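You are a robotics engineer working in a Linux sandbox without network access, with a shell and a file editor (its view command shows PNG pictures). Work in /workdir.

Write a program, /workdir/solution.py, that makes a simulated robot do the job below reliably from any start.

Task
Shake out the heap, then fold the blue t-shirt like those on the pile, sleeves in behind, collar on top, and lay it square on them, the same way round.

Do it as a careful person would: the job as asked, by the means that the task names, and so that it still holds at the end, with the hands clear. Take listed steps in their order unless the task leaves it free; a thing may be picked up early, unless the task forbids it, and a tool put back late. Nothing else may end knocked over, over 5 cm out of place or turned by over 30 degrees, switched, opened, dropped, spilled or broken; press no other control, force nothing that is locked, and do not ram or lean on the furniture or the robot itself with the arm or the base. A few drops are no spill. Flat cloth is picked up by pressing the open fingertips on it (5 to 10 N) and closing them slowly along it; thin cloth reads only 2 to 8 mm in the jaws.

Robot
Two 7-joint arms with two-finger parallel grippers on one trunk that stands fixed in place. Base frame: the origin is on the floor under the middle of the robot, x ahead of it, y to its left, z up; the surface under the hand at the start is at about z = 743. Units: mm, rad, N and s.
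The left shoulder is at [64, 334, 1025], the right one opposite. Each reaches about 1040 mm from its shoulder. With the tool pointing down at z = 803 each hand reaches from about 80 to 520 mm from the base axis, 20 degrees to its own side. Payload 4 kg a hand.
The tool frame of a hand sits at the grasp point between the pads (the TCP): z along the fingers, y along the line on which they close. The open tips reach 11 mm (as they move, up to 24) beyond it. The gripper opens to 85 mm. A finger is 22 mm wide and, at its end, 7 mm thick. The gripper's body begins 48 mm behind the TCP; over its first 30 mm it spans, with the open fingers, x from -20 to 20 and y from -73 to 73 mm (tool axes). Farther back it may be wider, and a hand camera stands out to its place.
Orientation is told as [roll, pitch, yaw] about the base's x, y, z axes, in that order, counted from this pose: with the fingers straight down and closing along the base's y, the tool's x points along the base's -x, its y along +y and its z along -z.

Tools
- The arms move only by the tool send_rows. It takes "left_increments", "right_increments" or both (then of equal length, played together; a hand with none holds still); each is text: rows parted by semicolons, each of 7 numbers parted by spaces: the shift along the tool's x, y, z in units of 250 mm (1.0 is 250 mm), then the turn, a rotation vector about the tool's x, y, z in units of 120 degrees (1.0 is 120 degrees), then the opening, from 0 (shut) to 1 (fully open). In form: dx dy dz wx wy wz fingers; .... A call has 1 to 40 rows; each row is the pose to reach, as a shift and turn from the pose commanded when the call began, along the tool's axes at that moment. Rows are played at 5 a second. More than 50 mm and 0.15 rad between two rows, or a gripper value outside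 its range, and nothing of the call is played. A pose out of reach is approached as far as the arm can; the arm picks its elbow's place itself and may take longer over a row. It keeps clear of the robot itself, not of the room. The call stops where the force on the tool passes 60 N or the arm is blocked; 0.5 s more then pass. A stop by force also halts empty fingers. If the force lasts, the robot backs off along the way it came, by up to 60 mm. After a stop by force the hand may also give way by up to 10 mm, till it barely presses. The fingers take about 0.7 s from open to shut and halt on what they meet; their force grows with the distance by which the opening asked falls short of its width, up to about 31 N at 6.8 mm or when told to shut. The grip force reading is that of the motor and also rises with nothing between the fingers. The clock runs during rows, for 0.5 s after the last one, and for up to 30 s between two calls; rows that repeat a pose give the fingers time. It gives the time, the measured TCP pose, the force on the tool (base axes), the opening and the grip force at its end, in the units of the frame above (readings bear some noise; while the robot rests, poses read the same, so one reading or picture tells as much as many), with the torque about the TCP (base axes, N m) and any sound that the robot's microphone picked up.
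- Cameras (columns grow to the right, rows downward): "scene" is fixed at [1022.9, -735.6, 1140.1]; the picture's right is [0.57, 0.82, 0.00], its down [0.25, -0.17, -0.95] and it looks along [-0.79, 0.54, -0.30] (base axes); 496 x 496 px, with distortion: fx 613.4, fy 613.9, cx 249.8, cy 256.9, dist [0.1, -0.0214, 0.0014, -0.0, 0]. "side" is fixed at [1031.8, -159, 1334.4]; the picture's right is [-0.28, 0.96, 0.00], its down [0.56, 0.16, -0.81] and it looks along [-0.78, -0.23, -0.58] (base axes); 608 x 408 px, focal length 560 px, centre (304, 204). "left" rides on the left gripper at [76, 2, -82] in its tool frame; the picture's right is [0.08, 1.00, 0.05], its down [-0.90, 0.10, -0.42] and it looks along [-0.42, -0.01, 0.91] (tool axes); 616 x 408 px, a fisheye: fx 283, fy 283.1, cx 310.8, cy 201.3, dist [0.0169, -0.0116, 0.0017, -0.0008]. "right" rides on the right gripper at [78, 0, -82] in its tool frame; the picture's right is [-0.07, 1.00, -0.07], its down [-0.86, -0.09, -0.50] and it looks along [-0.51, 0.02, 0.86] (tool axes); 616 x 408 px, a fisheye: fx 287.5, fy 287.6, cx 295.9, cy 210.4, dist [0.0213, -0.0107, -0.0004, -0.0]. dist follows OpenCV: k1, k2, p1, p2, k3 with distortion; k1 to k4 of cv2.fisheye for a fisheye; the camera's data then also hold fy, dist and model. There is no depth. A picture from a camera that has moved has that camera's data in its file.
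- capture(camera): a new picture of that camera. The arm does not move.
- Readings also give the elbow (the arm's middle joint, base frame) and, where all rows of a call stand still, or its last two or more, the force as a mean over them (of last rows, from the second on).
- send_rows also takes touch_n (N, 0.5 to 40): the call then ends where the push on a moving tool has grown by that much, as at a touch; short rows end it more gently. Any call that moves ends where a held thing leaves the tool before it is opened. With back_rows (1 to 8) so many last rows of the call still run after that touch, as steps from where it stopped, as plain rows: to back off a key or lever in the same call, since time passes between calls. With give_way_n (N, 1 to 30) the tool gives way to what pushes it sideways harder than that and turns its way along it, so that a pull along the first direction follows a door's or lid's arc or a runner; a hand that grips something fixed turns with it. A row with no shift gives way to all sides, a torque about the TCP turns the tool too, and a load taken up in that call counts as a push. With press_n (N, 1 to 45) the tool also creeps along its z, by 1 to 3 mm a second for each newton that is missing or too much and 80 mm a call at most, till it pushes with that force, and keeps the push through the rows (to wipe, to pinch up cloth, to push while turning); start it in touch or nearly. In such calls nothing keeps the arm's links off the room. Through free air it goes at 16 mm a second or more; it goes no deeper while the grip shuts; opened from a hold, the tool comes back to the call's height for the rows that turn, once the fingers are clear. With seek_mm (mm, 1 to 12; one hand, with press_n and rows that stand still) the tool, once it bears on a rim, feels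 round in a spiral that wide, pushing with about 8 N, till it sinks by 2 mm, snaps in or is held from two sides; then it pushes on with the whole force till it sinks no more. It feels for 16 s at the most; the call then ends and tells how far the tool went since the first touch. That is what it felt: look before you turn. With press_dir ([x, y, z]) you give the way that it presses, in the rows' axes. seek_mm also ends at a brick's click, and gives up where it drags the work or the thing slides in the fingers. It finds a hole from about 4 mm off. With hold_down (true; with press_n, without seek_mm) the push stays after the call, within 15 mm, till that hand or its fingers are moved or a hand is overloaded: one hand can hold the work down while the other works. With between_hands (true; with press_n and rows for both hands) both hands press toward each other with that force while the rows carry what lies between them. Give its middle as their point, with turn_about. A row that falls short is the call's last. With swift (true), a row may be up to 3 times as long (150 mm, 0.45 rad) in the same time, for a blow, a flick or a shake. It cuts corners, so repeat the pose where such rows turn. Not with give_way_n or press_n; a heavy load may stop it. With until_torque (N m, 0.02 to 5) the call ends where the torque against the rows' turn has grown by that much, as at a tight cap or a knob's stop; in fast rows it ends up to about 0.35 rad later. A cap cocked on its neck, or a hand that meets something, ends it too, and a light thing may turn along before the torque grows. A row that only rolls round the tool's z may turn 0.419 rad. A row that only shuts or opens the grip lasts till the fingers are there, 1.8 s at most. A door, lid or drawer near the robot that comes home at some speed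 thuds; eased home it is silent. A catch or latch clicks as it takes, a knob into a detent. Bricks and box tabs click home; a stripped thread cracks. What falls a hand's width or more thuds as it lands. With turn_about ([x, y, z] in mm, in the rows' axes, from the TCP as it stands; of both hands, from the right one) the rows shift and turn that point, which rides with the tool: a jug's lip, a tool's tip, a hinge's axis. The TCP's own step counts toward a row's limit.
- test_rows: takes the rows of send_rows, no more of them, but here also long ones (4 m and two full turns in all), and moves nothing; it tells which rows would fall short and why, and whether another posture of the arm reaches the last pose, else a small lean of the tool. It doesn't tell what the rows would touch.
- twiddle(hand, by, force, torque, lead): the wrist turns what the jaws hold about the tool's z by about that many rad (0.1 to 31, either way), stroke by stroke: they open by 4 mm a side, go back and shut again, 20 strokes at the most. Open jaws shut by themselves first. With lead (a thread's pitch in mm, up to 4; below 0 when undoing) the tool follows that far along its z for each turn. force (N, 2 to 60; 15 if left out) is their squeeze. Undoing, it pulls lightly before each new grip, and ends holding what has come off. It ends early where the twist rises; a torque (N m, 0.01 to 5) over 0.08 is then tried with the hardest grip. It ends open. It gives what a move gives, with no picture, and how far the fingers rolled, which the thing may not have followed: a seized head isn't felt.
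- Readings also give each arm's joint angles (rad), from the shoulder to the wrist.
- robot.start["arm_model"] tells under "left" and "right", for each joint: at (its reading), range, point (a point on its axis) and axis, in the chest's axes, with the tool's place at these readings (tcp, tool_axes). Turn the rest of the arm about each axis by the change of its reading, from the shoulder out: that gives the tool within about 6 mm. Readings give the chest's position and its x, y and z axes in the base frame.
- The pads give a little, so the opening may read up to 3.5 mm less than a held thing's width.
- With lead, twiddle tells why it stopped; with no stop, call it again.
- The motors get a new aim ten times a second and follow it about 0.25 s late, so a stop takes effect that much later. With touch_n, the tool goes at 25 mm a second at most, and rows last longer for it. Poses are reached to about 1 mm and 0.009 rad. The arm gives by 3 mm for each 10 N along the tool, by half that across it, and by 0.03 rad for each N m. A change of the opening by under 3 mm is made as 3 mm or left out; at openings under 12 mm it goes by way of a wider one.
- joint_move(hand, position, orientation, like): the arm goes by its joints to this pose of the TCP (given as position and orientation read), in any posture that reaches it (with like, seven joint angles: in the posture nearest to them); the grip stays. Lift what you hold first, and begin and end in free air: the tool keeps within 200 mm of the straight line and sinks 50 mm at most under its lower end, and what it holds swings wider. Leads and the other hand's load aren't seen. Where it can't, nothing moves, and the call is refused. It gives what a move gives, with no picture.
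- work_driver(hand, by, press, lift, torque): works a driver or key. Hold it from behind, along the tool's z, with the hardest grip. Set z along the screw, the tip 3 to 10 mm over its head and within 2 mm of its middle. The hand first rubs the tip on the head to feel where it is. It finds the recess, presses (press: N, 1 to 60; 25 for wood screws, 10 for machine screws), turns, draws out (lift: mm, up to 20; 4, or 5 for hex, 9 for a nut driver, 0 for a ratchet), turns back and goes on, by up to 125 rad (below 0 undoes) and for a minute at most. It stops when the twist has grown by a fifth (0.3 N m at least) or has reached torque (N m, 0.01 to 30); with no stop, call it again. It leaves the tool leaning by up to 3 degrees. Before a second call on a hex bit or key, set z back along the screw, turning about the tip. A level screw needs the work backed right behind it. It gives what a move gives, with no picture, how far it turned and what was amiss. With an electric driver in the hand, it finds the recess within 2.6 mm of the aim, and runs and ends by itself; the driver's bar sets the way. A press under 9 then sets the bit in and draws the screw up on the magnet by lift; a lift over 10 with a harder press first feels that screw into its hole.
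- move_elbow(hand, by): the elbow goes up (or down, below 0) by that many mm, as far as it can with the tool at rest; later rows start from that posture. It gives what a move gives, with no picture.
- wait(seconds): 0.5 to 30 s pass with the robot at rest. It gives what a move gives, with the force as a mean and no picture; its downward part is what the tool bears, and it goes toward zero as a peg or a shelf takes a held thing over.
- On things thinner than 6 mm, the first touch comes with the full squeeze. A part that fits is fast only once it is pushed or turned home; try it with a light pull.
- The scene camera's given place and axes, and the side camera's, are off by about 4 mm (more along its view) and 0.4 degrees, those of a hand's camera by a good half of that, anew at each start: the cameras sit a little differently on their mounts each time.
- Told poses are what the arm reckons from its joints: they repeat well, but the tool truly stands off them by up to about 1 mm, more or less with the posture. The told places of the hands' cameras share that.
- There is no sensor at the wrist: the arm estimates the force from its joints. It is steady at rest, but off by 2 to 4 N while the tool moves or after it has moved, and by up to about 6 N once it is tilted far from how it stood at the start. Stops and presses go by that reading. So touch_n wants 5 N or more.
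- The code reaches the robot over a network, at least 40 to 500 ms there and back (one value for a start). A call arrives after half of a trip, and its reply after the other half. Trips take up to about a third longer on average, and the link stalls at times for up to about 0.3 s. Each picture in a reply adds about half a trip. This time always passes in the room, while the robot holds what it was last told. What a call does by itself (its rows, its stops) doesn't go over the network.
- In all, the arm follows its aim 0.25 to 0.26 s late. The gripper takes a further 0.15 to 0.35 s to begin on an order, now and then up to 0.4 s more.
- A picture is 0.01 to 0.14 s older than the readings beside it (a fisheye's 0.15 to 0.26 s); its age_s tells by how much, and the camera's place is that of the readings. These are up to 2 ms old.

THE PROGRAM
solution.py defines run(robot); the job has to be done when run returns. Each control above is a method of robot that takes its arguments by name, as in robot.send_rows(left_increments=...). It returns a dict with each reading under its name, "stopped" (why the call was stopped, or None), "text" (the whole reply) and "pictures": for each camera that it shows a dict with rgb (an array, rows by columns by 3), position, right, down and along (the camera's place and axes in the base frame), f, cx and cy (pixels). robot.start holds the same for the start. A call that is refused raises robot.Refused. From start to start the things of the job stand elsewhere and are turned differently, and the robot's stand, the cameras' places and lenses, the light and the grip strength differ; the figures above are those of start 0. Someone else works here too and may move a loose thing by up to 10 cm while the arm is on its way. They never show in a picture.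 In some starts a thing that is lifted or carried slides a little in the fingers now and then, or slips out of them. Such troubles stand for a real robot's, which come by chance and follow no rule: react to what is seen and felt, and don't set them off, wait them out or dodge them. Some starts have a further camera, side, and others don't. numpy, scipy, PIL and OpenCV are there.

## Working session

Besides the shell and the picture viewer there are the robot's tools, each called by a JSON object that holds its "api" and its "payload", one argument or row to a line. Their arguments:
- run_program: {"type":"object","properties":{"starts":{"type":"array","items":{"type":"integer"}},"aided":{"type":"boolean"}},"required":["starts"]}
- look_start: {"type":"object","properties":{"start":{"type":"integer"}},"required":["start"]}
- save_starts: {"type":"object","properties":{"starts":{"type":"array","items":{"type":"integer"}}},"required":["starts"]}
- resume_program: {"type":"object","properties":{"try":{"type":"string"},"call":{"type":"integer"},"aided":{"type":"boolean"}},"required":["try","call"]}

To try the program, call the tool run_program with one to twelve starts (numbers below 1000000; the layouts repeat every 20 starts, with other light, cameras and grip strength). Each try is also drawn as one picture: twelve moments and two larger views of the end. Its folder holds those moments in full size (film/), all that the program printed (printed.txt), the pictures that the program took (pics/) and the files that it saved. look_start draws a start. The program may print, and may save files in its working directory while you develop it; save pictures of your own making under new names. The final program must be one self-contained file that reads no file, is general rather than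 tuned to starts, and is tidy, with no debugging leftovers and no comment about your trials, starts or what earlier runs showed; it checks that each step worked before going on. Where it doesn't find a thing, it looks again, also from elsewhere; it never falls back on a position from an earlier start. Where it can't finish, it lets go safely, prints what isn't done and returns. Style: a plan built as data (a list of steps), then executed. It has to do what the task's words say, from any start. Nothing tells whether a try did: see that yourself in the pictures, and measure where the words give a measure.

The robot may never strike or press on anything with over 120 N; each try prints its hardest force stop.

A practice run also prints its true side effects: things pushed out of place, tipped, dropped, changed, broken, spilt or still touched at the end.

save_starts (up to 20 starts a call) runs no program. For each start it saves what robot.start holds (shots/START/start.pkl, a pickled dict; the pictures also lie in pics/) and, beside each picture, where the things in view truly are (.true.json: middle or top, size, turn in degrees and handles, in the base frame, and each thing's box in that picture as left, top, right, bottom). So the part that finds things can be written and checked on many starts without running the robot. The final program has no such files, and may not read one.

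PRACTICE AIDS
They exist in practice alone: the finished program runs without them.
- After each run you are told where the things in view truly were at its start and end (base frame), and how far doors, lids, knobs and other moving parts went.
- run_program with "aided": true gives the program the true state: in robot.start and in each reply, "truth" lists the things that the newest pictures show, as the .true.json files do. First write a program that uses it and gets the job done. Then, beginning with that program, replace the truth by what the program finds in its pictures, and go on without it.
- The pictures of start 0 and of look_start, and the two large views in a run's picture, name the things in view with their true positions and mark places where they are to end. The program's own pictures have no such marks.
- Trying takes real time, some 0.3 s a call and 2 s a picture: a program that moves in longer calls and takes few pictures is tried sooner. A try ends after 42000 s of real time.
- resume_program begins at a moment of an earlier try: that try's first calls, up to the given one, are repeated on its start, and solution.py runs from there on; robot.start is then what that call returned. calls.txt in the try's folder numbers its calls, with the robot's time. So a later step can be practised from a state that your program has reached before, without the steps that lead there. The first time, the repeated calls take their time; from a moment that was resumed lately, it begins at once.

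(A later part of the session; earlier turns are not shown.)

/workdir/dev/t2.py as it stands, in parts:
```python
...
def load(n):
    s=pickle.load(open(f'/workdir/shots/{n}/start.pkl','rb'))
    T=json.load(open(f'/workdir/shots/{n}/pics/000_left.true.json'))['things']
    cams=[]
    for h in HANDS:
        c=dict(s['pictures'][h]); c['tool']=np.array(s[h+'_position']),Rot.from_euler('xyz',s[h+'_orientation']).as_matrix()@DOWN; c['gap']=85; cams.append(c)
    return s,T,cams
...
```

```bash
cd /workdir; cat dev/e9.py; echo -------; cat dev/e10.py
```

```text
def tips_at(a, h, tip, turn, lean=(0, 0), gap=0.0):
    lean = np.array(lean, float)
    while True:
        p = tip - axes(lean, turn)[:, 2] * tip_reach(gap)
        if a.reaches(h, p, lean, 716) or np.linalg.norm(lean) > 1.8:
            return Pose(p, lean, turn, gap)
        lean = lean + heading(a.bearing(h, tip)) * 0.02


def tips_of(q):
    return q.p + axes(q.lean, q.turn)[:, 2] * tip_reach(q.gap)


def fold_over(j, p, out, gap, flat, target, lat, height, roll_in=0.5):
    a = j.arms; h = 'right'
    j.pinch({h: j.grasp_pose(h, p, out, gap, slack=0.5)})
    q = a.pose[h]
    r = np.linalg.norm(target - flat) / 2
    dturn = -wrap(q.turn + np.pi / 2 - angle(lat), np.pi) * 1.7
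    path = []
    n = max(5, int(r / 16))
    for t in np.arange(0, n + 1) / n:
        xy = flat + (target - flat) * (1 - np.cos(np.pi * t)) / 2
        path.append(tips_at(a, h, at(xy, j.table + 0.5 * r * np.sin(np.pi * t) + 12 + t * (height - 12)), q.turn + dturn * t, q.lean + lat * roll_in * t))
    a.move({h: path}, tag='fold')
    j.eyes.shot(h)
    q = a.pose[h]
    tip = tips_of(q)
    a.move({h: [tips_at(a, h, tip + at(-lat * s, z), q.turn, q.lean, 40) for s, z in ((0, 0), (20, 70))]}, tag='off')


def side_folds(j, A):
    ax = unit(A[1])
    for side, height in ((1, 20), (-1, 28)):
        lat = unit(A[0]) * side
        P = points(j.mask)
        corner = P[np.argmax(P @ (lat - ax * 0.1))]
        sl = unit(corner - place(A, side * 138, 393))
        e = edge_point(P, corner + across(sl) * np.sign(-across(sl) @ ax) * 22, sl, reach=60)
        fold_over(j, e - sl * 23, sl, 30, place(A, side * 203, 326), place(A, -side * 9, 330), lat, height)
        j.mask = j.survey(); P = points(j.mask)
        o = place(A, 0, 0)
        near = P[(P - o) @ ax < 80]
        e = near[np.argmax(near @ (lat - ax * 0.3))] + ax * 20
        over = (e - o) @ lat - 88
        note('over', over)
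        if over > 12:
            fold_over(j, e - lat * 3, lat, 34, e - lat * 18, e - lat * (2 * over - 20 + 6), lat, 16)
            j.mask = j.survey()


def turned(v, a):
    return v * np.cos(a) + across(v) * np.sin(a)


class Pair:
    def __init__(self, arms):
        self.arms = arms
        self.start = dict(arms.pose)
        l, r = (tips_of(arms.pose[h])[:2] for h in HANDS)
        self.centre, self.width, self.facing = (l + r) / 2, np.linalg.norm(l - r), wrap(angle(l - r) - np.pi / 2)

    def at(self, centre, z, facing, pitch=0.0, gap=0.0):
        d, by = heading(facing), facing - self.facing
        return {h: tips_at(self.arms, h, at(centre + across(d) * k * self.width / 2, z), self.start[h].turn + by, turned(self.start[h].lean, by) + d * pitch, gap) for h, k in zip(HANDS, (1, -1))}

    def go(self, way, **options):
        return self.arms.move({h: [w[h] for w in way] for h in HANDS}, **options)


def lay_shoulders(j, A, neck, facing):
    j.pinch(shoulder_poses(j, A, 122))
    p = Pair(j.arms); p.width += 8
    d = heading(facing); z = j.table
    p.go([p.at(p.centre + d * 60, z + 200, p.facing), p.at(neck + d * 330, z + 470, facing), p.at(neck + d * 440, z + 440, facing)], rest=3, tag='lift')
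    j.eyes.shot('side')
    p.go([p.at(neck + d * s, z + h, facing, k) for s, h, k in ((230, 190, 0), (85, 28, 0.3), (45, 12, 0.4))], tag='lay')
    p.go([p.at(neck + d * s, z + h, facing, 0.4, 30) for s, h in ((45, 12), (25, 25), (10, 90))], tag='off')


def strip_ends(j, A, v, probe, sign, half, inset):
    P = points(j.mask)
    ax = unit(A[1]); lat = across(ax)
    o = place(A, 0, 0)
    band = P[abs((P - o) @ ax - probe) < 12] @ lat
    mid = o + ax * v
    mid = mid + lat * ((band.min() + band.max()) / 2 - mid @ lat)
    note('strip', v, band.max() - band.min())
    half = min(half, (band.max() - band.min()) / 2 - 16)
    return sorted((edge_point(P, mid + lat * s * half, ax * sign) - ax * sign * inset for s in (1, -1)), key=lambda p: -p[1])


def cross_fold(j, A):
    ax = unit(A[1]); z = j.table
    hem = strip_ends(j, A, 0, 40, -1, 72, 23)
    top = j.top = np.mean(strip_ends(j, A, 405, 375, 1, 25, 0), 0)
    qs = {h: j.grasp_pose(h, p, ax, 32, slack=0.3) for h, p in zip(HANDS, hem)}
    note(hem, top, qs)
    j.pinch(qs)
    j.eyes.shot('right')
    p = Pair(j.arms)
    m = p.centre + ax * 16
    target = top - ax * 50
    r = np.linalg.norm(target - m) / 2
    way = [p.at(m + (target - m) * (1 - np.cos(np.pi * t)) / 2 + (p.centre - m) * (1 - t) ** 3, z + 0.8 * r * np.sin(np.pi * t) + t * 38, p.facing + wrap(angle(-ax) - p.facing) * t, 0.15 * t) for t in np.arange(1, 11) / 10]
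    p.go(way[:5], tag='cross'); j.eyes.shot('side'); j.eyes.shot('scene')
    p.go(way[5:], tag='cross'); j.eyes.shot('right')
    p.go([p.at(target + ax * s, z + h, angle(-ax), 0.15, 30) for s, h in ((0, 38), (40, 42), (40, 110))], tag='off')


def onto_pile(j, A):
    ax = unit(A[1]); z = j.table
    gap = 54
    pts = [j.top - ax * 26 - across(ax) * k * 70 for k in (1, -1)]
    P = points(j.mask) @ ax
    hang = np.mean(pts, 0) @ ax - gap / 2 - np.percentile(P, 1)
    tail = P.max() - np.mean(pts, 0) @ ax + gap / 2
    qs = {h: j.grasp_pose(h, p, ax, gap, slack=0.2, lift=2) for h, p in zip(HANDS, pts)}
    qs = {h: tips_at(j.arms, h, tips_of(q), q.turn, q.lean - ax * 0.08, gap) for h, q in qs.items()}
    note('packet', hang, tail, pts)
    j.pinch(qs, n=7)
    j.eyes.shot('right')
    p = Pair(j.arms)
    u = heading(j.pile_dir); f = j.pile_dir; top = z + 49
    near = j.pile - u * (hang + tail) / 2
    p.go([p.at(p.centre - ax * 50, z + 90, p.facing), p.at(p.centre - ax * 130, z + hang + 100, p.facing), p.at(near + u * 10, top + hang + 45, f)], step=30, rest=5, tag='carry')
    for c in ('scene', 'side', 'right'):
        j.eyes.shot(c)
    p.go([p.at(near + u * 14, top + hang, f), p.at(near + u * hang, top + 40, f, -0.3)], step=20, tag='down')
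    for c in ('side', 'right'):
        j.eyes.shot(c)
    p.go([p.at(near + u * (hang + s), top + h, f, -0.3, 30) for s, h in ((0, 40), (60, 46), (60, 130))], step=25, tag='off')
    j.survey(((450, -430), j.pile - (0, 150), j.pile))
    j.eyes.shot('side'); j.eyes.shot('scene')


def run(robot):
    j = Job(robot); a = j.arms
    j.resume()
    j.mask = j.survey()
    cost, A = fit_flat(j.mask); note('fit', cost, A.round(2).tolist())
    side_folds(j, A)
    cross_fold(j, A)
    j.mask = j.survey()
    onto_pile(j, A)
    def rows(h, q):
        p0, R0 = a.pose[h].p, axes(a.pose[h].lean, a.pose[h].turn)
        return ' '.join(f'{v:.5f}' for v in (*(R0.T @ (q.p - p0) / 250), *(Rot.from_matrix(R0.T @ axes(q.lean, q.turn)).as_rotvec() / np.radians(120)), 0))
    d = heading(0.5)
    def two(l, w, pitch, z):
        return {h: tips_at(a, h, at(np.array(l) - across(d) * w * k, j.table + z), 0.5 - np.pi / 2, -across(d) * 0.6 * (1 - k) + d * pitch) for h, k in zip(HANDS, (0, 1))}
    a.move(two((500, -480), 140, 0, 200))
    for l in ((345, -510), (390, -550)):
        for w in (124, 250):
            for pitch in (0, 0.2, 0.4, 0.6):
                q = two(l, w, pitch, 60)
                note('test', l, w, pitch, robot.test_rows(**{h + '_increments': rows(h, q[h]) for h in HANDS})['text'][:400])
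-------
def tips_at(a, h, tip, turn, lean=(0, 0), gap=0.0):
    lean = np.array(lean, float)
    while True:
        p = tip - axes(lean, turn)[:, 2] * tip_reach(gap)
        if a.reaches(h, p, lean, 716) or np.linalg.norm(lean) > 1.8:
            return Pose(p, lean, turn, gap)
        lean = lean + heading(a.bearing(h, tip)) * 0.02


def tips_of(q):
    return q.p + axes(q.lean, q.turn)[:, 2] * tip_reach(q.gap)


def fold_over(j, p, out, gap, flat, target, lat, height, roll_in=0.5):
    a = j.arms; h = 'right'
    j.pinch({h: j.grasp_pose(h, p, out, gap, slack=0.5)})
    q = a.pose[h]
    r = np.linalg.norm(target - flat) / 2
    dturn = -wrap(q.turn + np.pi / 2 - angle(lat), np.pi) * 1.7
    path = []
    n = max(5, int(r / 16))
    for t in np.arange(0, n + 1) / n:
        xy = flat + (target - flat) * (1 - np.cos(np.pi * t)) / 2
        path.append(tips_at(a, h, at(xy, j.table + 0.5 * r * np.sin(np.pi * t) + 12 + t * (height - 12)), q.turn + dturn * t, q.lean + lat * roll_in * t))
    a.move({h: path}, tag='fold')
    j.eyes.shot(h)
    q = a.pose[h]
    tip = tips_of(q)
    a.move({h: [tips_at(a, h, tip + at(-lat * s, z), q.turn, q.lean, 40) for s, z in ((0, 0), (20, 70))]}, tag='off')


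def side_folds(j, A):
    ax = unit(A[1])
    for side, height in ((1, 20), (-1, 28)):
        lat = unit(A[0]) * side
        P = points(j.mask)
        corner = P[np.argmax(P @ (lat - ax * 0.1))]
        sl = unit(corner - place(A, side * 138, 393))
        e = edge_point(P, corner + across(sl) * np.sign(-across(sl) @ ax) * 22, sl, reach=60)
        fold_over(j, e - sl * 23, sl, 30, place(A, side * 203, 326), place(A, -side * 9, 330), lat, height)
        j.mask = j.survey(); P = points(j.mask)
        o = place(A, 0, 0)
        near = P[(P - o) @ ax < 80]
        e = near[np.argmax(near @ (lat - ax * 0.3))] + ax * 20
        over = (e - o) @ lat - 88
        note('over', over)
        if over > 12:
            fold_over(j, e - lat * 3, lat, 34, e - lat * 18, e - lat * (2 * over - 20 + 6), lat, 16)
            j.mask = j.survey()


def turned(v, a):
    return v * np.cos(a) + across(v) * np.sin(a)


class Pair:
    def __init__(self, arms):
        self.arms = arms
        self.start = dict(arms.pose)
        l, r = (tips_of(arms.pose[h])[:2] for h in HANDS)
        self.centre, self.width, self.facing = (l + r) / 2, np.linalg.norm(l - r), wrap(angle(l - r) - np.pi / 2)

    def at(self, centre, z, facing, pitch=0.0, gap=0.0):
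        d, by = heading(facing), facing - self.facing
        return {h: tips_at(self.arms, h, at(centre + across(d) * k * self.width / 2, z), self.start[h].turn + by, turned(self.start[h].lean, by) + d * pitch, gap) for h, k in zip(HANDS, (1, -1))}

    def go(self, way, **options):
        return self.arms.move({h: [w[h] for w in way] for h in HANDS}, **options)


def lay_shoulders(j, A, neck, facing):
    j.pinch(shoulder_poses(j, A, 122))
    p = Pair(j.arms); p.width += 8
    d = heading(facing); z = j.table
    p.go([p.at(p.centre + d * 60, z + 200, p.facing), p.at(neck + d * 330, z + 470, facing), p.at(neck + d * 440, z + 440, facing)], rest=3, tag='lift')
    j.eyes.shot('side')
    p.go([p.at(neck + d * s, z + h, facing, k) for s, h, k in ((230, 190, 0), (85, 28, 0.3), (45, 12, 0.4))], tag='lay')
    p.go([p.at(neck + d * s, z + h, facing, 0.4, 30) for s, h in ((45, 12), (25, 25), (10, 90))], tag='off')


def strip_ends(j, A, v, probe, sign, half, inset):
    P = points(j.mask)
    ax = unit(A[1]); lat = across(ax)
    o = place(A, 0, 0)
    band = P[abs((P - o) @ ax - probe) < 12] @ lat
    mid = o + ax * v
    mid = mid + lat * ((band.min() + band.max()) / 2 - mid @ lat)
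    note('strip', v, band.max() - band.min())
    half = min(half, (band.max() - band.min()) / 2 - 16)
    return sorted((edge_point(P, mid + lat * s * half, ax * sign) - ax * sign * inset for s in (1, -1)), key=lambda p: -p[1])


def cross_fold(j, A):
    ax = unit(A[1]); z = j.table
    hem = strip_ends(j, A, 0, 40, -1, 72, 23)
    top = j.top = np.mean(strip_ends(j, A, 405, 375, 1, 25, 0), 0)
    qs = {h: j.grasp_pose(h, p, ax, 32, slack=0.3) for h, p in zip(HANDS, hem)}
    note(hem, top, qs)
    j.pinch(qs)
    j.eyes.shot('right')
    p = Pair(j.arms)
    m = p.centre + ax * 16
    target = top - ax * 58
    r = np.linalg.norm(target - m) / 2
    way = [p.at(m + (target - m) * (1 - np.cos(np.pi * t)) / 2 + (p.centre - m) * (1 - t) ** 3, z + 0.8 * r * np.sin(np.pi * t) + t * 38, p.facing + wrap(angle(-ax) - p.facing) * t, 0) for t in np.arange(1, 11) / 10]
    p.go(way[:5], tag='cross'); j.eyes.shot('side'); j.eyes.shot('scene')
    p.go(way[5:], tag='cross'); j.eyes.shot('right')
    p.go([p.at(target + ax * s, z + h, angle(-ax), 0, 40) for s, h in ((0, 38), (10, 100))], tag='off')


def onto_pile(j, A):
    ax = unit(A[1]); z = j.table
    gap = 54
    pts = [j.top - ax * 29 - across(ax) * k * 70 for k in (1, -1)]
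    P = points(j.mask) @ ax
    hang = np.mean(pts, 0) @ ax - gap / 2 - np.percentile(P, 1)
    tail = P.max() - np.mean(pts, 0) @ ax + gap / 2
    qs = {h: j.grasp_pose(h, p, ax, gap, slack=0.2, lift=2) for h, p in zip(HANDS, pts)}
    qs = {h: tips_at(j.arms, h, tips_of(q), q.turn, q.lean - ax * 0.08, gap) for h, q in qs.items()}
    note('packet', hang, tail, pts)
    j.pinch(qs, n=7, toward=-ax)
    j.eyes.shot('right')
    p = Pair(j.arms)
    u = heading(j.pile_dir); f = j.pile_dir; top = z + 49
    near = j.pile - u * (hang + tail) / 2
    p.go([p.at(p.centre - ax * 50, z + 90, p.facing), p.at(p.centre - ax * 130, z + hang + 100, p.facing), p.at(near + u * 10, top + hang + 45, f)], step=30, rest=5, tag='carry')
    for c in ('scene', 'side', 'right'):
        j.eyes.shot(c)
    p.go([p.at(near + u * 14, top + hang, f), p.at(near + u * hang, top + 40, f, -0.3)], step=20, tag='down')
    for c in ('side', 'right'):
        j.eyes.shot(c)
    p.go([p.at(near + u * (hang + s), top + h, f, -0.3, 30) for s, h in ((0, 40), (60, 46), (60, 130))], step=25, tag='off')
    for k in range(2):
        j.survey((j.pile - (0, 150), j.pile))
        j.eyes.shot('side'); j.eyes.shot('scene')
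        if k == 0:
            p.go([p.at(j.pile + u * s, top + h, f, 0, 0) for s, h in ((30, 120), (30, 50))], tag='to')
            p.go([p.at(j.pile + u * s, top + h, f, 0, 0) for s, h in ((40, 16), (80, 12))], step=15, tag='stroke')
            p.go([p.at(j.pile + u * s, top + h, f, 0, 0) for s, h in ((100, 40), (100, 120))], tag='off')


def run(robot):
    j = Job(robot); a = j.arms
    j.resume()
    j.mask = j.survey()
    A = np.array([[-0.43, 0.93], [-0.88, -0.41], [761.42, -440.33]])
    cross_fold(j, A)
    j.mask = j.survey()
    onto_pile(j, A)
```

```bash
cd /workdir; cat dev/t3.py; echo -------; cat dev/t5.py; echo -------; cat dev/t6.py; echo ------; cat dev/e3.py
```

```text
import sys; sys.path.insert(0,'/workdir/dev')
from t2 import *
exec(open('/workdir/dev/fit.py').read())
E={0:(290,0),1:(277,0),2:(320,.05),3:(345,.11),4:(280,0),5:(320,.02),6:(260,-.08),7:(370,.11),8:(240,-.1),9:(300,.04),10:(255,-.09),11:(295,-.05),12:(360,.11),13:(250,-.12),14:(335,.03),15:(365,.12),16:(385,.13),17:(350,.11),18:(310,.05),19:(310,0)}
M=resample(OUTLINE,15)
for n in range(20):
    T=json.load(open(f'/workdir/shots/{n}/pics/000_left.true.json'))['things']
    b=[t for t in T if t['name']=='pile board'][0]; c=np.array(b['centre'][:2]); u=heading(np.radians(b['yaw']+90))
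    res=[]
    for th in range(0,61,10):
        d=heading(np.radians(th)); best=None
        for x in range(280,520,10):
            for y in range(-750,-250,10):
                N=np.array([x,y]); W=lambda uv: N+np.outer(422-np.atleast_2d(uv)[:,1],d)+np.outer(np.atleast_2d(uv)[:,0],across(d))
                P=W(M); m=np.where(abs(M[:,0])>160,-5,10)
                if np.any((abs((P-c)@u)<140+m)&(abs((P-c)@across(u))<115+m)): continue
                if np.any(P[:,0]<E[n][0]+(-500-P[:,1])*E[n][1]+20): continue
                r=np.linalg.norm(W([(75,10),(72,400)])-[62,332],axis=1)
                rr=np.linalg.norm(W([(-150,10),(-75,10)])-[62,-332],axis=1)
                if best is None or r.max()<best[0]: best=(int(r.max()),th,x,y,r.astype(int).tolist(),rr.astype(int).tolist())
        if best: res.append(best)
    print(n,[r[0] for r in res],min(res))
-------
import sys,pickle,glob; sys.path.insert(0,'/workdir/dev')
from base import *
D={}
for f in sorted(glob.glob('runs/006_*/map0*.pkl'))+['runs/010_start11/map01.pkl','runs/010_start11/map02.pkl','runs/011_start11/map02.pkl','runs/012_start11/map02.pkl']:
    cams,table=pickle.load(open(f,'rb'))[:2]
    col,seen=mosaic(cams,table+6)
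    t=[t for t in cams[-1]['truth'] if t['name']=='blue t-shirt'][0]
    lab,n=ndimage.label(cloth_mask(col)); c=to_cell(t['centre'][:2]).astype(int)
    D[f[5:-4].replace('start','')]=(col.astype('f2'),seen,lab==lab[c[1],c[0]],t)
pickle.dump(D,open('/tmp/D.pkl','wb'))
-------
import sys,pickle,glob; sys.path.insert(0,'/workdir/dev')
from base import *
from scipy.spatial import cKDTree
exec(open('/workdir/dev/fit.py').read())
D=pickle.load(open('/tmp/D.pkl','rb'))
def fit(mask,kite):
    edge = contour(mask); tree = cKDTree(edge)
    model = resample(OUTLINE, 10)
    weight = np.where(abs(model[:, 0]) > 156, 0.2, 1.0)
    X = np.column_stack([model, np.ones(len(model))])
    out=[]
    for a in np.arange(0, 6.28, 0.4):
        ax = heading(a)
        A = np.vstack([-across(ax), ax, points(mask).mean(0) - 225 * ax])
        for it in range(40):
            d, i = tree.query(X @ A)
            w = weight / (1 + (d / max(8, 40 - 2 * it)) ** 2)
            if it < 20:
                mm, me = w @ model / w.sum(), w @ edge[i] / w.sum()
                M = (model - mm).T @ ((edge[i] - me) * w[:, None])
                u = heading(np.arctan2(M[0, 1] - M[1, 0], M[0, 0] + M[1, 1]))
                R = np.vstack([u, across(u)])
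                A = np.vstack([R, me - mm @ R])
            else:
                A = np.linalg.lstsq(X * w[:, None] ** .5, edge[i] * w[:, None] ** .5, rcond=None)[0]
        c1 = weight @ np.minimum(d, 30) / weight.sum()
        c2 = abs(np.linalg.svd(A[:2])[1]-1).sum()*20
        c3 = np.linalg.norm(points(kite).mean(0)-np.array([0,310,1])@A)/15 if kite.sum()>100 else 0
        out.append((c1+c2+c3,c1,c2,c3,A))
    return min(out,key=lambda o:o[0])
R=[]
for k,(col,seen,m,t) in D.items():
    if k.endswith(('01','02')) and k.startswith('006'): continue
    col=col.astype(float)
    c,c1,c2,c3,A=fit(m,m&(col[...,0]>1.4*col[...,2]))
    R.append((c,f"{k} {c:.1f} ({c1:.1f} {c2:.1f} {c3:.1f}) a{m.sum()*4/1500:.0f} neck err {np.linalg.norm(np.array([0,422,1])@A-t['neck'][:2]):.0f}"))
for r in sorted(R)[:27]: print(r[1])
def edge(col,seen):
    L=np.log(col); g=np.linalg.norm(L[:-4]-L[4:],axis=-1); g[~(seen[:-4]&seen[4:])]=np.nan
    ys=np.arange(-900,-100,8.); best=[]
    for x in np.arange(450,200,-2.):
        sl=np.arange(-0.2,0.2,0.005)[:,None]
        c=to_cell(np.stack(np.broadcast_arrays(x+sl*(ys+500),ys),-1)).round().astype(int)
        s=np.nanpercentile(g[np.clip(c[...,1]-2,0,len(g)-1),c[...,0]],30,axis=1)
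        best.append((round(float(np.nanmax(s)),2),x,round(float(sl[np.nanargmax(s),0]),3)))
    return [b for i,b in enumerate(best) if b[0]==max(c[0] for c in best[max(0,i-8):i+9])]
for k,(col,seen,m,t) in D.items():
    if k.endswith('01') and k.startswith('006'): print(k,[(a,int(b),c) for a,b,c in sorted(edge(col.astype(float),seen))[::-1][:4]])
------
def run(robot):
    j = Job(robot); a = j.arms
    j.begin()
    m = j.survey()
    P = points(m); c = P.mean(0)
    tip = P[np.argmax(np.linalg.norm(P - c, axis=1))]
    j.pinch({'right': j.tip_pose('right', P, tip) or j.tip_pose('right', P, P[np.argmin(P[:, 1])])})
    j.trail()
    for k in range(3):
        P = points(j.survey())
        t = j.eyes.truth
        if t['lies_open'] > 0.93:
            return
        hull = cv2.convexHull(P.astype('f4'))[:, 0].astype(float)
        C = np.array(t['own_corners'])[:, :2]
        snap = [hull[np.argmin(np.linalg.norm(hull - c, axis=1))] for c in C]
        ok = [np.linalg.norm(s - c) < 25 for s, c in zip(snap, C)]
        pairs = [(snap[u], snap[v], (u, v)) for u, v in ((2, 3), (0, 1), (1, 2), (3, 0)) if ok[u] and ok[v] and np.linalg.norm(C[u] - C[v]) > 170 and k > 0]
        D = np.linalg.norm(hull[:, None] - hull, axis=-1)
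        u, v = np.unravel_index(D.argmax(), D.shape)
        pairs.append((hull[u], hull[v], 'far'))
        for p, q, name in pairs:
            if np.linalg.norm(p - [62, 332]) > np.linalg.norm(q - [62, 332]):
                p, q = q, p
            qs = {'left': j.tip_pose('left', P, p), 'right': j.tip_pose('right', P, q)}
            print('pair', name, p, q, [v is not None for v in qs.values()])
            if all(qs.values()):
                j.spread(qs)
                break
        else:
            j.pinch({'right': j.tip_pose('right', P, q)})
            j.trail()
    j.survey()
```

```bash
cd /workdir; cat dev/fake.py; echo -------; cat dev/mk.sh; echo -------; cat dev/lg.sh; echo ------; cat dev/t2.py; echo -----; cat dev/t4.py; echo ----; cat dev/mont.py; echo ----; cat dev/crop.py; ls shots/0 shots/0/pics; cat shots/0/pics/*left.true.json
```

```text
"""Kinematic stand-in for the robot: checks row limits and catches crashes before a real run."""
import pickle, json, numpy as np, sys, os, importlib.util
from scipy.spatial.transform import Rotation as Rot
D=np.diag([-1.,1,-1])
class Fake:
    class Refused(Exception): pass
    def __init__(s,n=0):
        s.start=pickle.load(open(f'/workdir/shots/{n}/start.pkl','rb'))
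        s.start['truth']=json.load(open(f'/workdir/shots/{n}/pics/000_left.true.json'))['things']
        s.cur=dict(s.start)
    def send_rows(s,swift=False,touch_n=None,**kw):
        s.cur=dict(s.cur); s.cur['stopped']=None
        for h in ('left','right'):
            t=kw.get(h+'_increments')
            if not t: continue
            rows=np.array([[float(v) for v in r.split()] for r in t.split(';')]); assert len(rows)<=40
            p0=np.array(s.cur[h+'_position']); R0=Rot.from_euler('xyz',s.cur[h+'_orientation']).as_matrix()@D
            p,R=p0,R0
            for r in rows:
                q=p0+R0@r[:3]*250; Q=R0@Rot.from_rotvec(r[3:6]*np.radians(120)).as_matrix()
                k=3 if swift else 1
                assert np.linalg.norm(q-p)<=50*k and Rot.from_matrix(R.T@Q).magnitude()<=0.15*k,(h,np.linalg.norm(q-p),Rot.from_matrix(R.T@Q).magnitude())
                p,R=q,Q
                if touch_n and p[2]<767: s.cur['stopped']='the force on the tool changed by as much as was asked'; break
            s.cur[h+'_position']=list(p); s.cur[h+'_orientation']=list(Rot.from_matrix(R@D).as_euler('xyz')); s.cur[h+'_gripper_width']=round(max(4,r[6]*85),1)
        s.cur['clock']+=len(rows)*.2+.7
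        return s.cur
    def capture(s,camera): return s.cur
    def wait(s,seconds): return s.cur
if __name__=='__main__':
    sp=importlib.util.spec_from_file_location('sol','/workdir/solution.py'); m=importlib.util.module_from_spec(sp); sp.loader.exec_module(m)
    if len(sys.argv)>1:
        cams,table=pickle.load(open(sys.argv[1],'rb'))[:2]; real=m.mosaic; m.mosaic=lambda c,z: real(cams,table+6)
        n=int(sys.argv[1].split('start')[1].split('/')[0])%20
    else: n=0
    os.makedirs('/tmp/fk',exist_ok=True); os.chdir('/tmp/fk'); m.run(Fake(n))
-------
cd /workdir; cat dev/base.py dev/job.py dev/fit.py dev/fold.py dev/$1.py > solution.py; rm -f /tmp/fk/log.txt; python3 dev/fake.py $2
-------
grep -v '^look' /workdir/runs/$1/log.txt | sed 's/l:\[4[23][0-9], [56][0-9], [^r]*r:/r:/; s/real=/R/; s/\.0\b//g; s/, /,/g' | cut -c1-190
------
import sys,pickle,json,numpy as np,cv2
sys.path.insert(0,'/workdir/dev')
import base
from base import *
from mont import mont
def load(n):
    s=pickle.load(open(f'/workdir/shots/{n}/start.pkl','rb'))
    T=json.load(open(f'/workdir/shots/{n}/pics/000_left.true.json'))['things']
    cams=[]
    for h in HANDS:
        c=dict(s['pictures'][h]); c['tool']=np.array(s[h+'_position']),Rot.from_euler('xyz',s[h+'_orientation']).as_matrix()@DOWN; c['gap']=85; cams.append(c)
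    return s,T,cams
if __name__=='__main__':
    ims=[]
    for n in range(20):
        s,T,cams=load(n)
        b=[t for t in T if t['name']=='pile board'][0]
        col,seen=mosaic(cams,b['foot_top_z'][0])
        im=(np.clip(col*150,0,255).astype('u1')*seen[...,None].astype('u1'))[...,::-1].copy()
        for x in (300,400): cv2.line(im,(0,(1150-x)//2),(800,(1150-x)//2),(0,0,255),1)
        cv2.circle(im,tuple(int(v) for v in to_cell([62,332])),475,(0,255,0),1)
        cv2.putText(im,str(n),(600,130),0,1,(0,0,255),2)
        ims.append(im[100:,:680]); print(n,b['centre'],b['yaw'],b['size'],[t['size'] for t in T if t['name'].startswith('folded')][0],s['left_position'],s['right_position'])
    mont(ims,'dev/o.png',4,408,240)
-----
import sys,pickle; sys.path.insert(0,'/workdir/dev')
import base
from base import *
from mont import mont
X0,Y0=base.MAP_X,base.MAP_Y
def fine(f,r=270):
    cams,table=pickle.load(open(f,'rb'))[:2]
    t=[t for t in cams[-1]['truth'] if t['name']=='blue t-shirt'][0]
    C=np.array(t['corners'])[:,:2]; cx,cy=(C.min(0)+C.max(0))/2
    base.MAP_X,base.MAP_Y=np.meshgrid(np.arange(cx+r,cx-r,-1.),np.arange(cy+r,cy-r,-1.),indexing='ij')
    fl=[flatten(c,table+6) for c in cams]
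    k=np.argmax([s*st for _,s,st in fl],0)
    im=np.choose(k[...,None],[f[0] for f in fl])
    im=np.clip(im*(150/np.percentile(im[...,1],60)),0,255).astype('u1')[...,::-1].copy()
    for nm,c in zip('HhsSN',t['own_corners']+[t['neck']]):
        q=(int(cy+r-c[1]),int(cx+r-c[0])); cv2.circle(im,q,2,(0,0,255),-1); cv2.putText(im,nm,q,0,0.7,(0,0,255),2)
    cv2.putText(im,f[5:-4].replace('start',''),(3,16),0,0.6,(0,0,200),1)
    return im
if __name__=='__main__':
    w=int(sys.argv[2]); mont([fine(f) for f in sys.argv[3:]],'/workdir/dev/o.png',int(sys.argv[1]),w,w)
----
import sys, cv2, numpy as np, glob, os
def mont(files, out, cols=3, w=616, h=408):
    ims=[]
    for f in files:
        im=cv2.imread(f) if isinstance(f,str) else f
        s=min(w/im.shape[1],h/im.shape[0]); im=cv2.resize(im,None,fx=s,fy=s,interpolation=cv2.INTER_AREA if s<1 else cv2.INTER_CUBIC)[:h,:w]
        c=np.zeros((h,w,3),np.uint8); c[:im.shape[0],:im.shape[1]]=im
        if isinstance(f,str): cv2.putText(c,os.path.basename(f)[:-4],(3,14),0,0.5,(0,0,255),1)
        ims.append(c)
    while len(ims)%cols: ims.append(ims[0]*0)
    cv2.imwrite(out,np.vstack([np.hstack(ims[i:i+cols]) for i in range(0,len(ims),cols)]))
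if __name__=='__main__':
    cols,w,h=map(int,sys.argv[1:4]); mont(sys.argv[4:],'dev/o.png',cols,w,h)
----
"""crop.py run x y z radius files-suffixes... : crops the pictures round a world point"""
import sys,json,glob,cv2,numpy as np
sys.path.insert(0,'/workdir/dev')
from mont import mont
P=np.array(sys.argv[1:4],float); r=float(sys.argv[4]); ims=[]
for f in sys.argv[5:]:
    name=f[:-4].split('_')[-1]
    import os
    j=f[:-4]+'.json'
    c=json.load(open(j if os.path.exists(j) else f"shots/{int(f.split('start')[1].split('/')[0])%20}/pics/000_{name}.json"))
    p=P-c['position']; x,y,z=p@c['right'],p@c['down'],p@c['along']; q=np.hypot(x,y); s=np.arctan2(q,z)/q if name in('left','right') else 1/z
    u,v,w=int(c['cx']+c['f']*x*s),int(c['cy']+c['f']*y*s),int(c['f']*r/np.linalg.norm(p))
    ims.append(np.pad(cv2.imread(f),((w,w),(w,w),(0,0)))[v:v+2*w,u:u+2*w])
mont(ims,'/workdir/dev/o.png',min(5,len(ims)),330,330)
shots/0:
pics
start.pkl

shots/0/pics:
000_left.json
000_left.png
000_left.true.json
000_right.json
000_right.png
000_right.true.json
000_scene.json
000_scene.png
000_scene.true.json
000_side.json
000_side.png
000_side.true.json
{"time_s": 0.0, "things": [{"name": "blue t-shirt", "centre": [583.0, -373.0, 770.0], "corners": [[499.0, -279.0, 750.0], [535.0, -460.0, 780.0], [630.0, -483.0, 755.0], [646.0, -280.0, 753.0]], "top_z": 816.0, "own_corners": [[632.0, -416.0, 744.0], [644.0, -325.0, 744.0], [629.0, -288.0, 744.0], [587.0, -466.0, 744.0]], "lies_open": 0.2, "neck": [503.0, -310.0, 744.0], "box": [71, 88, 204, 235]}, {"name": "folded blue t-shirt", "centre": [521.0, -49.0, 782.0], "size": [189.0, 229.0, 21.0], "yaw": -111.0, "tilt": 0, "foot_top_z": [771.0, 792.0], "box": [263, 22, 475, 235]}, {"name": "folded blue t-shirt", "centre": [527.0, -47.0, 761.0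], "size": [189.0, 229.0, 21.0], "yaw": -113.0, "tilt": 0, "foot_top_z": [748.0, 773.0]}, {"name": "pile board", "centre": [525.0, -48.0, 747.0], "size": [230.0, 280.0, 8.0], "yaw": -112.0, "tilt": 0, "foot_top_z": [743.0, 751.0], "box": [239, -4, 497, 258]}]}
```

View /workdir/start0/pics/000_side.png

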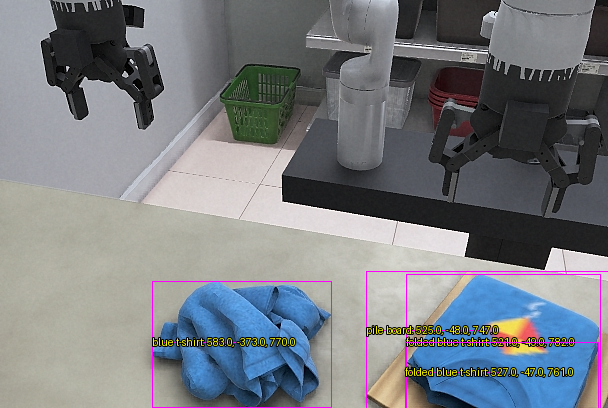

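```bash
cd /workdir; ls runs/006_*/map*.pkl | wc -l; python3 dev/t4.py 8 235 $(for s in 0 1 2 3 4 5 6 7 8 11 13 19; do for k in 2 3 4 5; do f=runs/006_start$s/map0$k.pkl; [ -f $f ] && echo $f || echo runs/006_start$s/map01.pkl; done; done)
```

```text
60
```

View /workdir/dev/o.png

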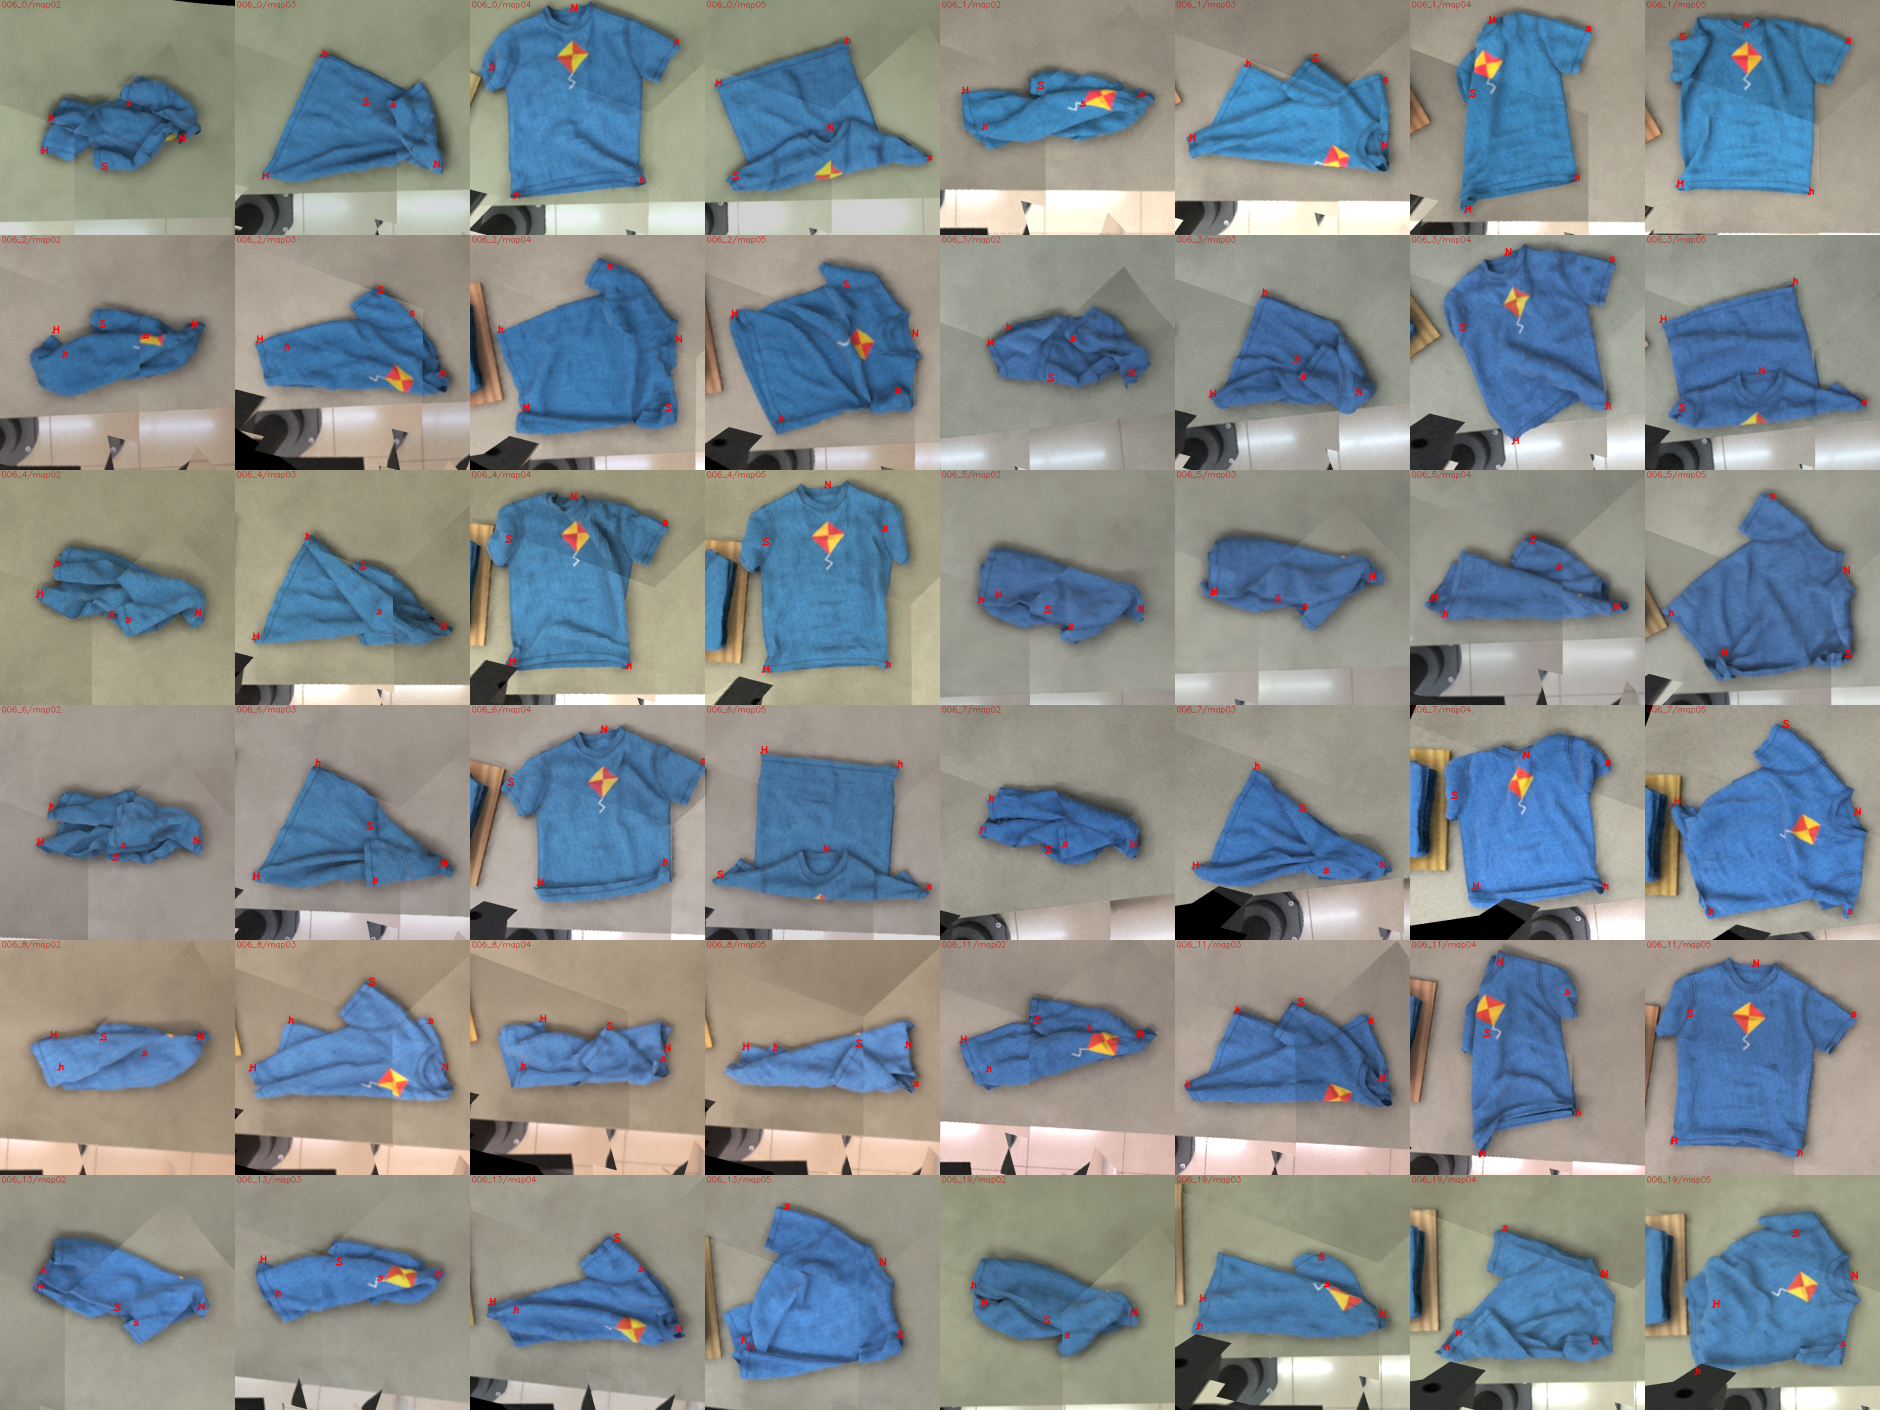

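```bash
cd /workdir; ls runs/015_start11 runs/015_start11/pics | head -60; sh dev/lg.sh 015_start11 | tail -32; cat runs/015_start11/printed.txt | tail
```

```text
runs/015_start11:
calls.txt
film
film.png
log.txt
map01.pkl
map01.png
map02.pkl
map02.png
map03.pkl
map03.png
map04.pkl
map04.png
pics
printed.txt
solution.py

runs/015_start11/pics:
173_left.json
173_left.png
175_right.json
175_right.png
177_right.json
177_right.png
179_right.json
179_right.png
183_right.json
183_right.png
185_side.json
185_side.png
186_scene.json
186_scene.png
188_right.json
188_right.png
191_right.json
191_right.png
193_right.json
193_right.png
195_right.json
195_right.png
199_right.json
199_right.png
201_scene.json
201_scene.png
202_side.json
202_side.png
203_right.json
203_right.png
205_side.json
205_side.png
206_right.json
206_right.png
209_right.json
209_right.png
211_right.json
211_right.png
212_side.json
212_side.png
213_scene.json
213_scene.png
truth 1 [[726,-377,745],[741,-488,763],[442,-555,763],[474,-617,755]] [382,-625,745] 0.52 781 area 77348
strip 0 187.03691574495883
strip 405 191.03351907732156
[array([ 715.6462639 ,-384.19963134]),array([ 761.73164543,-521.59020635])] [ 380.87509234 -625.49001379] {'left': Pose(p=array([ 705.33008775,-369.8559405 , 762.11339743]),lean=array([ 0.50
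over     t=312.3 R17 l:[706,-367,795] e[1.2,2.8,-2.2] F[0.2,0.8,-1.6] w32.5 r:[761,-521,797] e[-0.2,0.4,-0.2] F[1.7,-0.2,0.2] w32.5 
pinch    t=314.7 R54 l:[706,-372,768] e[0.9,-2.1,5.4] F[-2.7,-0.2,4.4] w3.1 r:[762,-521,766] e[0.6,-0.3,3.7] F[1.3,-1.2,4.3] w2.4 
cross    t=318.4 R93 l:[542,-448,903] e[-0.5,0.4,0.4] F[-1.9,-0.2,-2] w3.1 r:[607,-595,910] e[0,0.7,-0.3] F[1.3,-0.7,0.5] w2.4 
cross    t=321.8 R124 l:[391,-521,792] e[0,1.3,-0.1] F[-1.6,-1.8,0.2] w3.1 r:[464,-665,800] e[0.3,1,0] F[0,-1.1,1.7] w2.4 
off      t=323.3 R137 l:[382,-525,852] e[-0.4,2.1,-1.2] F[-2.2,-0.2,-1.6] w40.2 r:[455,-669,861] e[0.2,1.5,-0.1] F[0.2,1.4,0] w40.2 
truth 2 [[373,-553,773],[430,-657,762],[448,-548,756],[478,-614,752]] [384,-619,748] 0.28 782 area 40456
packet 162.65769561675503 52.14675483744024 [array([ 377.5995257 ,-549.79146253]),array([ 436.72453376,-676.69391886])]
over     t=339 R163 l:[370,-536,795] e[-0.4,1.7,-2.3] F[0.4,-0.4,-1.9] w54.2 r:[434,-677,796] e[-0.9,0.6,-0.2] F[2,-0.5,1.1] w54.2 
pinch    t=342 R198 l:[392,-528,773] e[-1.6,-3.3,7.4] F[-3.3,-1.7,4.2] w5.9 r:[459,-667,769] e[-0.2,-1.3,4.6] F[-1.2,-0.6,7.7] w8 
carry    t=349.8 R287 l:[487,-50,1016] e[0.4,-1.5,3] F[-0.3,-0.7,-1] w5.6 r:[466,-203,1019] e[0.9,0.3,-0.4] F[1.8,-1.8,0.8] w4.9 
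down     t=353.6 R336 l:[645,-73,847] e[1,-1.8,2.7] F[-0.6,-1.2,1.2] w5.6 r:[624,-226,851] e[1.2,-0.4,0.1] F[-0.3,0.4,1.2] w4.5 
off      t=356.7 R367 l:[701,-79,936] e[1,-1.4,2.3] F[-1.1,-0.9,-0.7] w29.7 r:[683,-235,941] e[1.1,-1,0.3] F[2,-1.8,0.9] w29.7 
truth 3 [[678,-123,796],[653,-210,806],[562,-120,797],[543,-162,809]] [659,-155,804] 0.28 838 area False
to       t=367.6 R377 l:[614,-68,858] e[0.8,-1.2,3.3] F[-2,-0.7,2.2] w0 r:[592,-222,861] e[1.2,-0.9,-0.3] F[1.2,-0.7,0.7] w0 
stroke   t=369.4 R394 l:[663,-75,821] e[0.4,-1.4,4.4] F[-2.6,0,2.7] w0 r:[642,-229,823] e[1.4,-0.7,-0.3] F[-0.3,-0.7,0.2] w0 
off      t=371.4 R405 l:[683,-78,928] e[0.3,-1.9,3.3] F[-1.5,-2.7,-0.6] w0 r:[662,-232,931] e[1.5,-0.5,-0.3] F[0.3,-1.2,-0.3] w0 
truth 4 [[684,-123,794],[662,-215,798],[575,-122,801],[566,-165,807]] [692,-156,791] 0.27 833 area False
```

```bash
cd /workdir; ls runs/015_start11/pics/*.png | tail -8; python3 - <<'E'
import json
for n in range(20):
    T=json.load(open(f'/workdir/shots/{n}/pics/000_left.true.json'))['things']
    import pickle; s=pickle.load(open(f'/workdir/shots/{n}/start.pkl','rb'))
    f=[t for t in T if t['name'].startswith('folded')]
    print(n,[(t['centre'][:2],t['yaw'],t['size'],t['foot_top_z']) for t in f][:1],s['left_position'],s['right_position'],list(s['pictures']))
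E
cd runs/015_start11/pics; cd /workdir; python3 dev/crop.py 575 -140 810 190 $(ls runs/015_start11/pics/*.png | tail -8)
```

```text
runs/015_start11/pics/209_right.png
runs/015_start11/pics/211_right.png
runs/015_start11/pics/212_side.png
runs/015_start11/pics/213_scene.png
runs/015_start11/pics/218_right.png
runs/015_start11/pics/220_right.png
runs/015_start11/pics/221_side.png
runs/015_start11/pics/222_scene.png
0 [([521.0, -49.0], -111.0, [189.0, 229.0, 21.0], [771.0, 792.0])] [533.8, -103.0, 1008.9] [483.7, -576.5, 1009.8] ['scene', 'right', 'left', 'side']
1 [([578.0, -69.0], -60.0, [189.0, 229.0, 21.0], [764.0, 785.0])] [538.8, -69.7, 1065.1] [354.1, -549.4, 995.0] ['scene', 'right', 'left', 'side']
2 [([555.0, -16.0], -78.0, [189.0, 229.0, 21.0], [762.0, 783.0])] [375.6, -29.7, 1029.4] [394.5, -512.7, 995.9] ['scene', 'right', 'left', 'side']
3 [([594.0, -33.0], -54.0, [189.0, 229.0, 21.0], [776.0, 797.0])] [376.3, -0.2, 1005.5] [396.6, -534.5, 1114.9] ['scene', 'right', 'left', 'side']
4 [([541.0, -91.0], -94.0, [189.0, 229.0, 21.0], [759.0, 780.0])] [375.5, -20.7, 1038.2] [509.4, -553.5, 996.2] ['scene', 'right', 'left', 'side']
5 [([536.0, -59.0], -62.0, [189.0, 229.0, 21.0], [761.0, 782.0])] [375.0, -28.6, 1083.4] [474.7, -510.6, 1057.2] ['scene', 'right', 'left', 'side']
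6 [([556.0, -68.0], -103.0, [189.0, 229.0, 21.0], [766.0, 787.0])] [454.8, -63.9, 1104.3] [510.2, -562.2, 1014.7] ['scene', 'right', 'left', 'side']
7 [([574.0, 83.0], -91.0, [189.0, 229.0, 21.0], [766.0, 787.0])] [541.6, -44.3, 1080.7] [392.6, -537.6, 1104.1] ['scene', 'right', 'left', 'side']
8 [([573.0, -104.0], -76.0, [189.0, 229.0, 21.0], [769.0, 790.0])] [376.0, -12.8, 1034.8] [404.8, -551.7, 1108.0] ['scene', 'right', 'left', 'side']
9 [([576.0, -37.0], -85.0, [189.0, 229.0, 21.0], [772.0, 793.0])] [375.6, -6.4, 1054.4] [401.4, -614.5, 1049.3] ['scene', 'right', 'left', 'side']
10 [([478.0, -99.0], -97.0, [189.0, 229.0, 21.0], [778.0, 799.0])] [454.9, -65.0, 1116.4] [463.8, -592.0, 1020.9] ['scene', 'right', 'left', 'side']
11 [([568.0, -150.0], -97.0, [189.0, 229.0, 21.0], [768.0, 788.0])] [541.9, -38.9, 1072.9] [412.9, -616.4, 1038.8] ['scene', 'right', 'left', 'side']
12 [([557.0, 18.0], -76.0, [189.0, 229.0, 21.0], [760.0, 781.0])] [374.5, -31.7, 1013.0] [438.7, -449.0, 1090.5] ['scene', 'right', 'left', 'side']
13 [([505.0, -153.0], -83.0, [189.0, 229.0, 21.0], [771.0, 791.0])] [375.6, -1.8, 1029.3] [425.2, -510.9, 1094.0] ['scene', 'right', 'left', 'side']
14 [([602.0, -93.0], -58.0, [189.0, 229.0, 21.0], [773.0, 794.0])] [375.4, -24.8, 1042.6] [328.2, -482.7, 1101.9] ['scene', 'right', 'left', 'side']
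15 [([488.0, 7.0], -74.0, [189.0, 229.0, 21.0], [766.0, 787.0])] [376.4, -23.5, 1102.9] [466.6, -591.0, 1016.5] ['scene', 'right', 'left', 'side']
16 [([549.0, -30.0], -116.0, [189.0, 229.0, 21.0], [769.0, 790.0])] [375.9, -19.2, 1037.5] [431.9, -505.9, 1108.0] ['scene', 'right', 'left', 'side']
17 [([509.0, -52.0], -94.0, [189.0, 229.0, 21.0], [762.0, 783.0])] [373.9, -37.8, 1006.3] [354.4, -540.3, 1027.5] ['scene', 'right', 'left', 'side']
18 [([488.0, -42.0], -72.0, [189.0, 229.0, 21.0], [769.0, 790.0])] [376.4, -7.8, 1027.1] [406.4, -572.0, 1036.1] ['scene', 'right', 'left', 'side']
19 [([570.0, -21.0], -88.0, [189.0, 229.0, 21.0], [773.0, 794.0])] [375.3, -26.6, 1108.3] [505.4, -592.2, 1039.6] ['scene', 'right', 'left', 'side']
```

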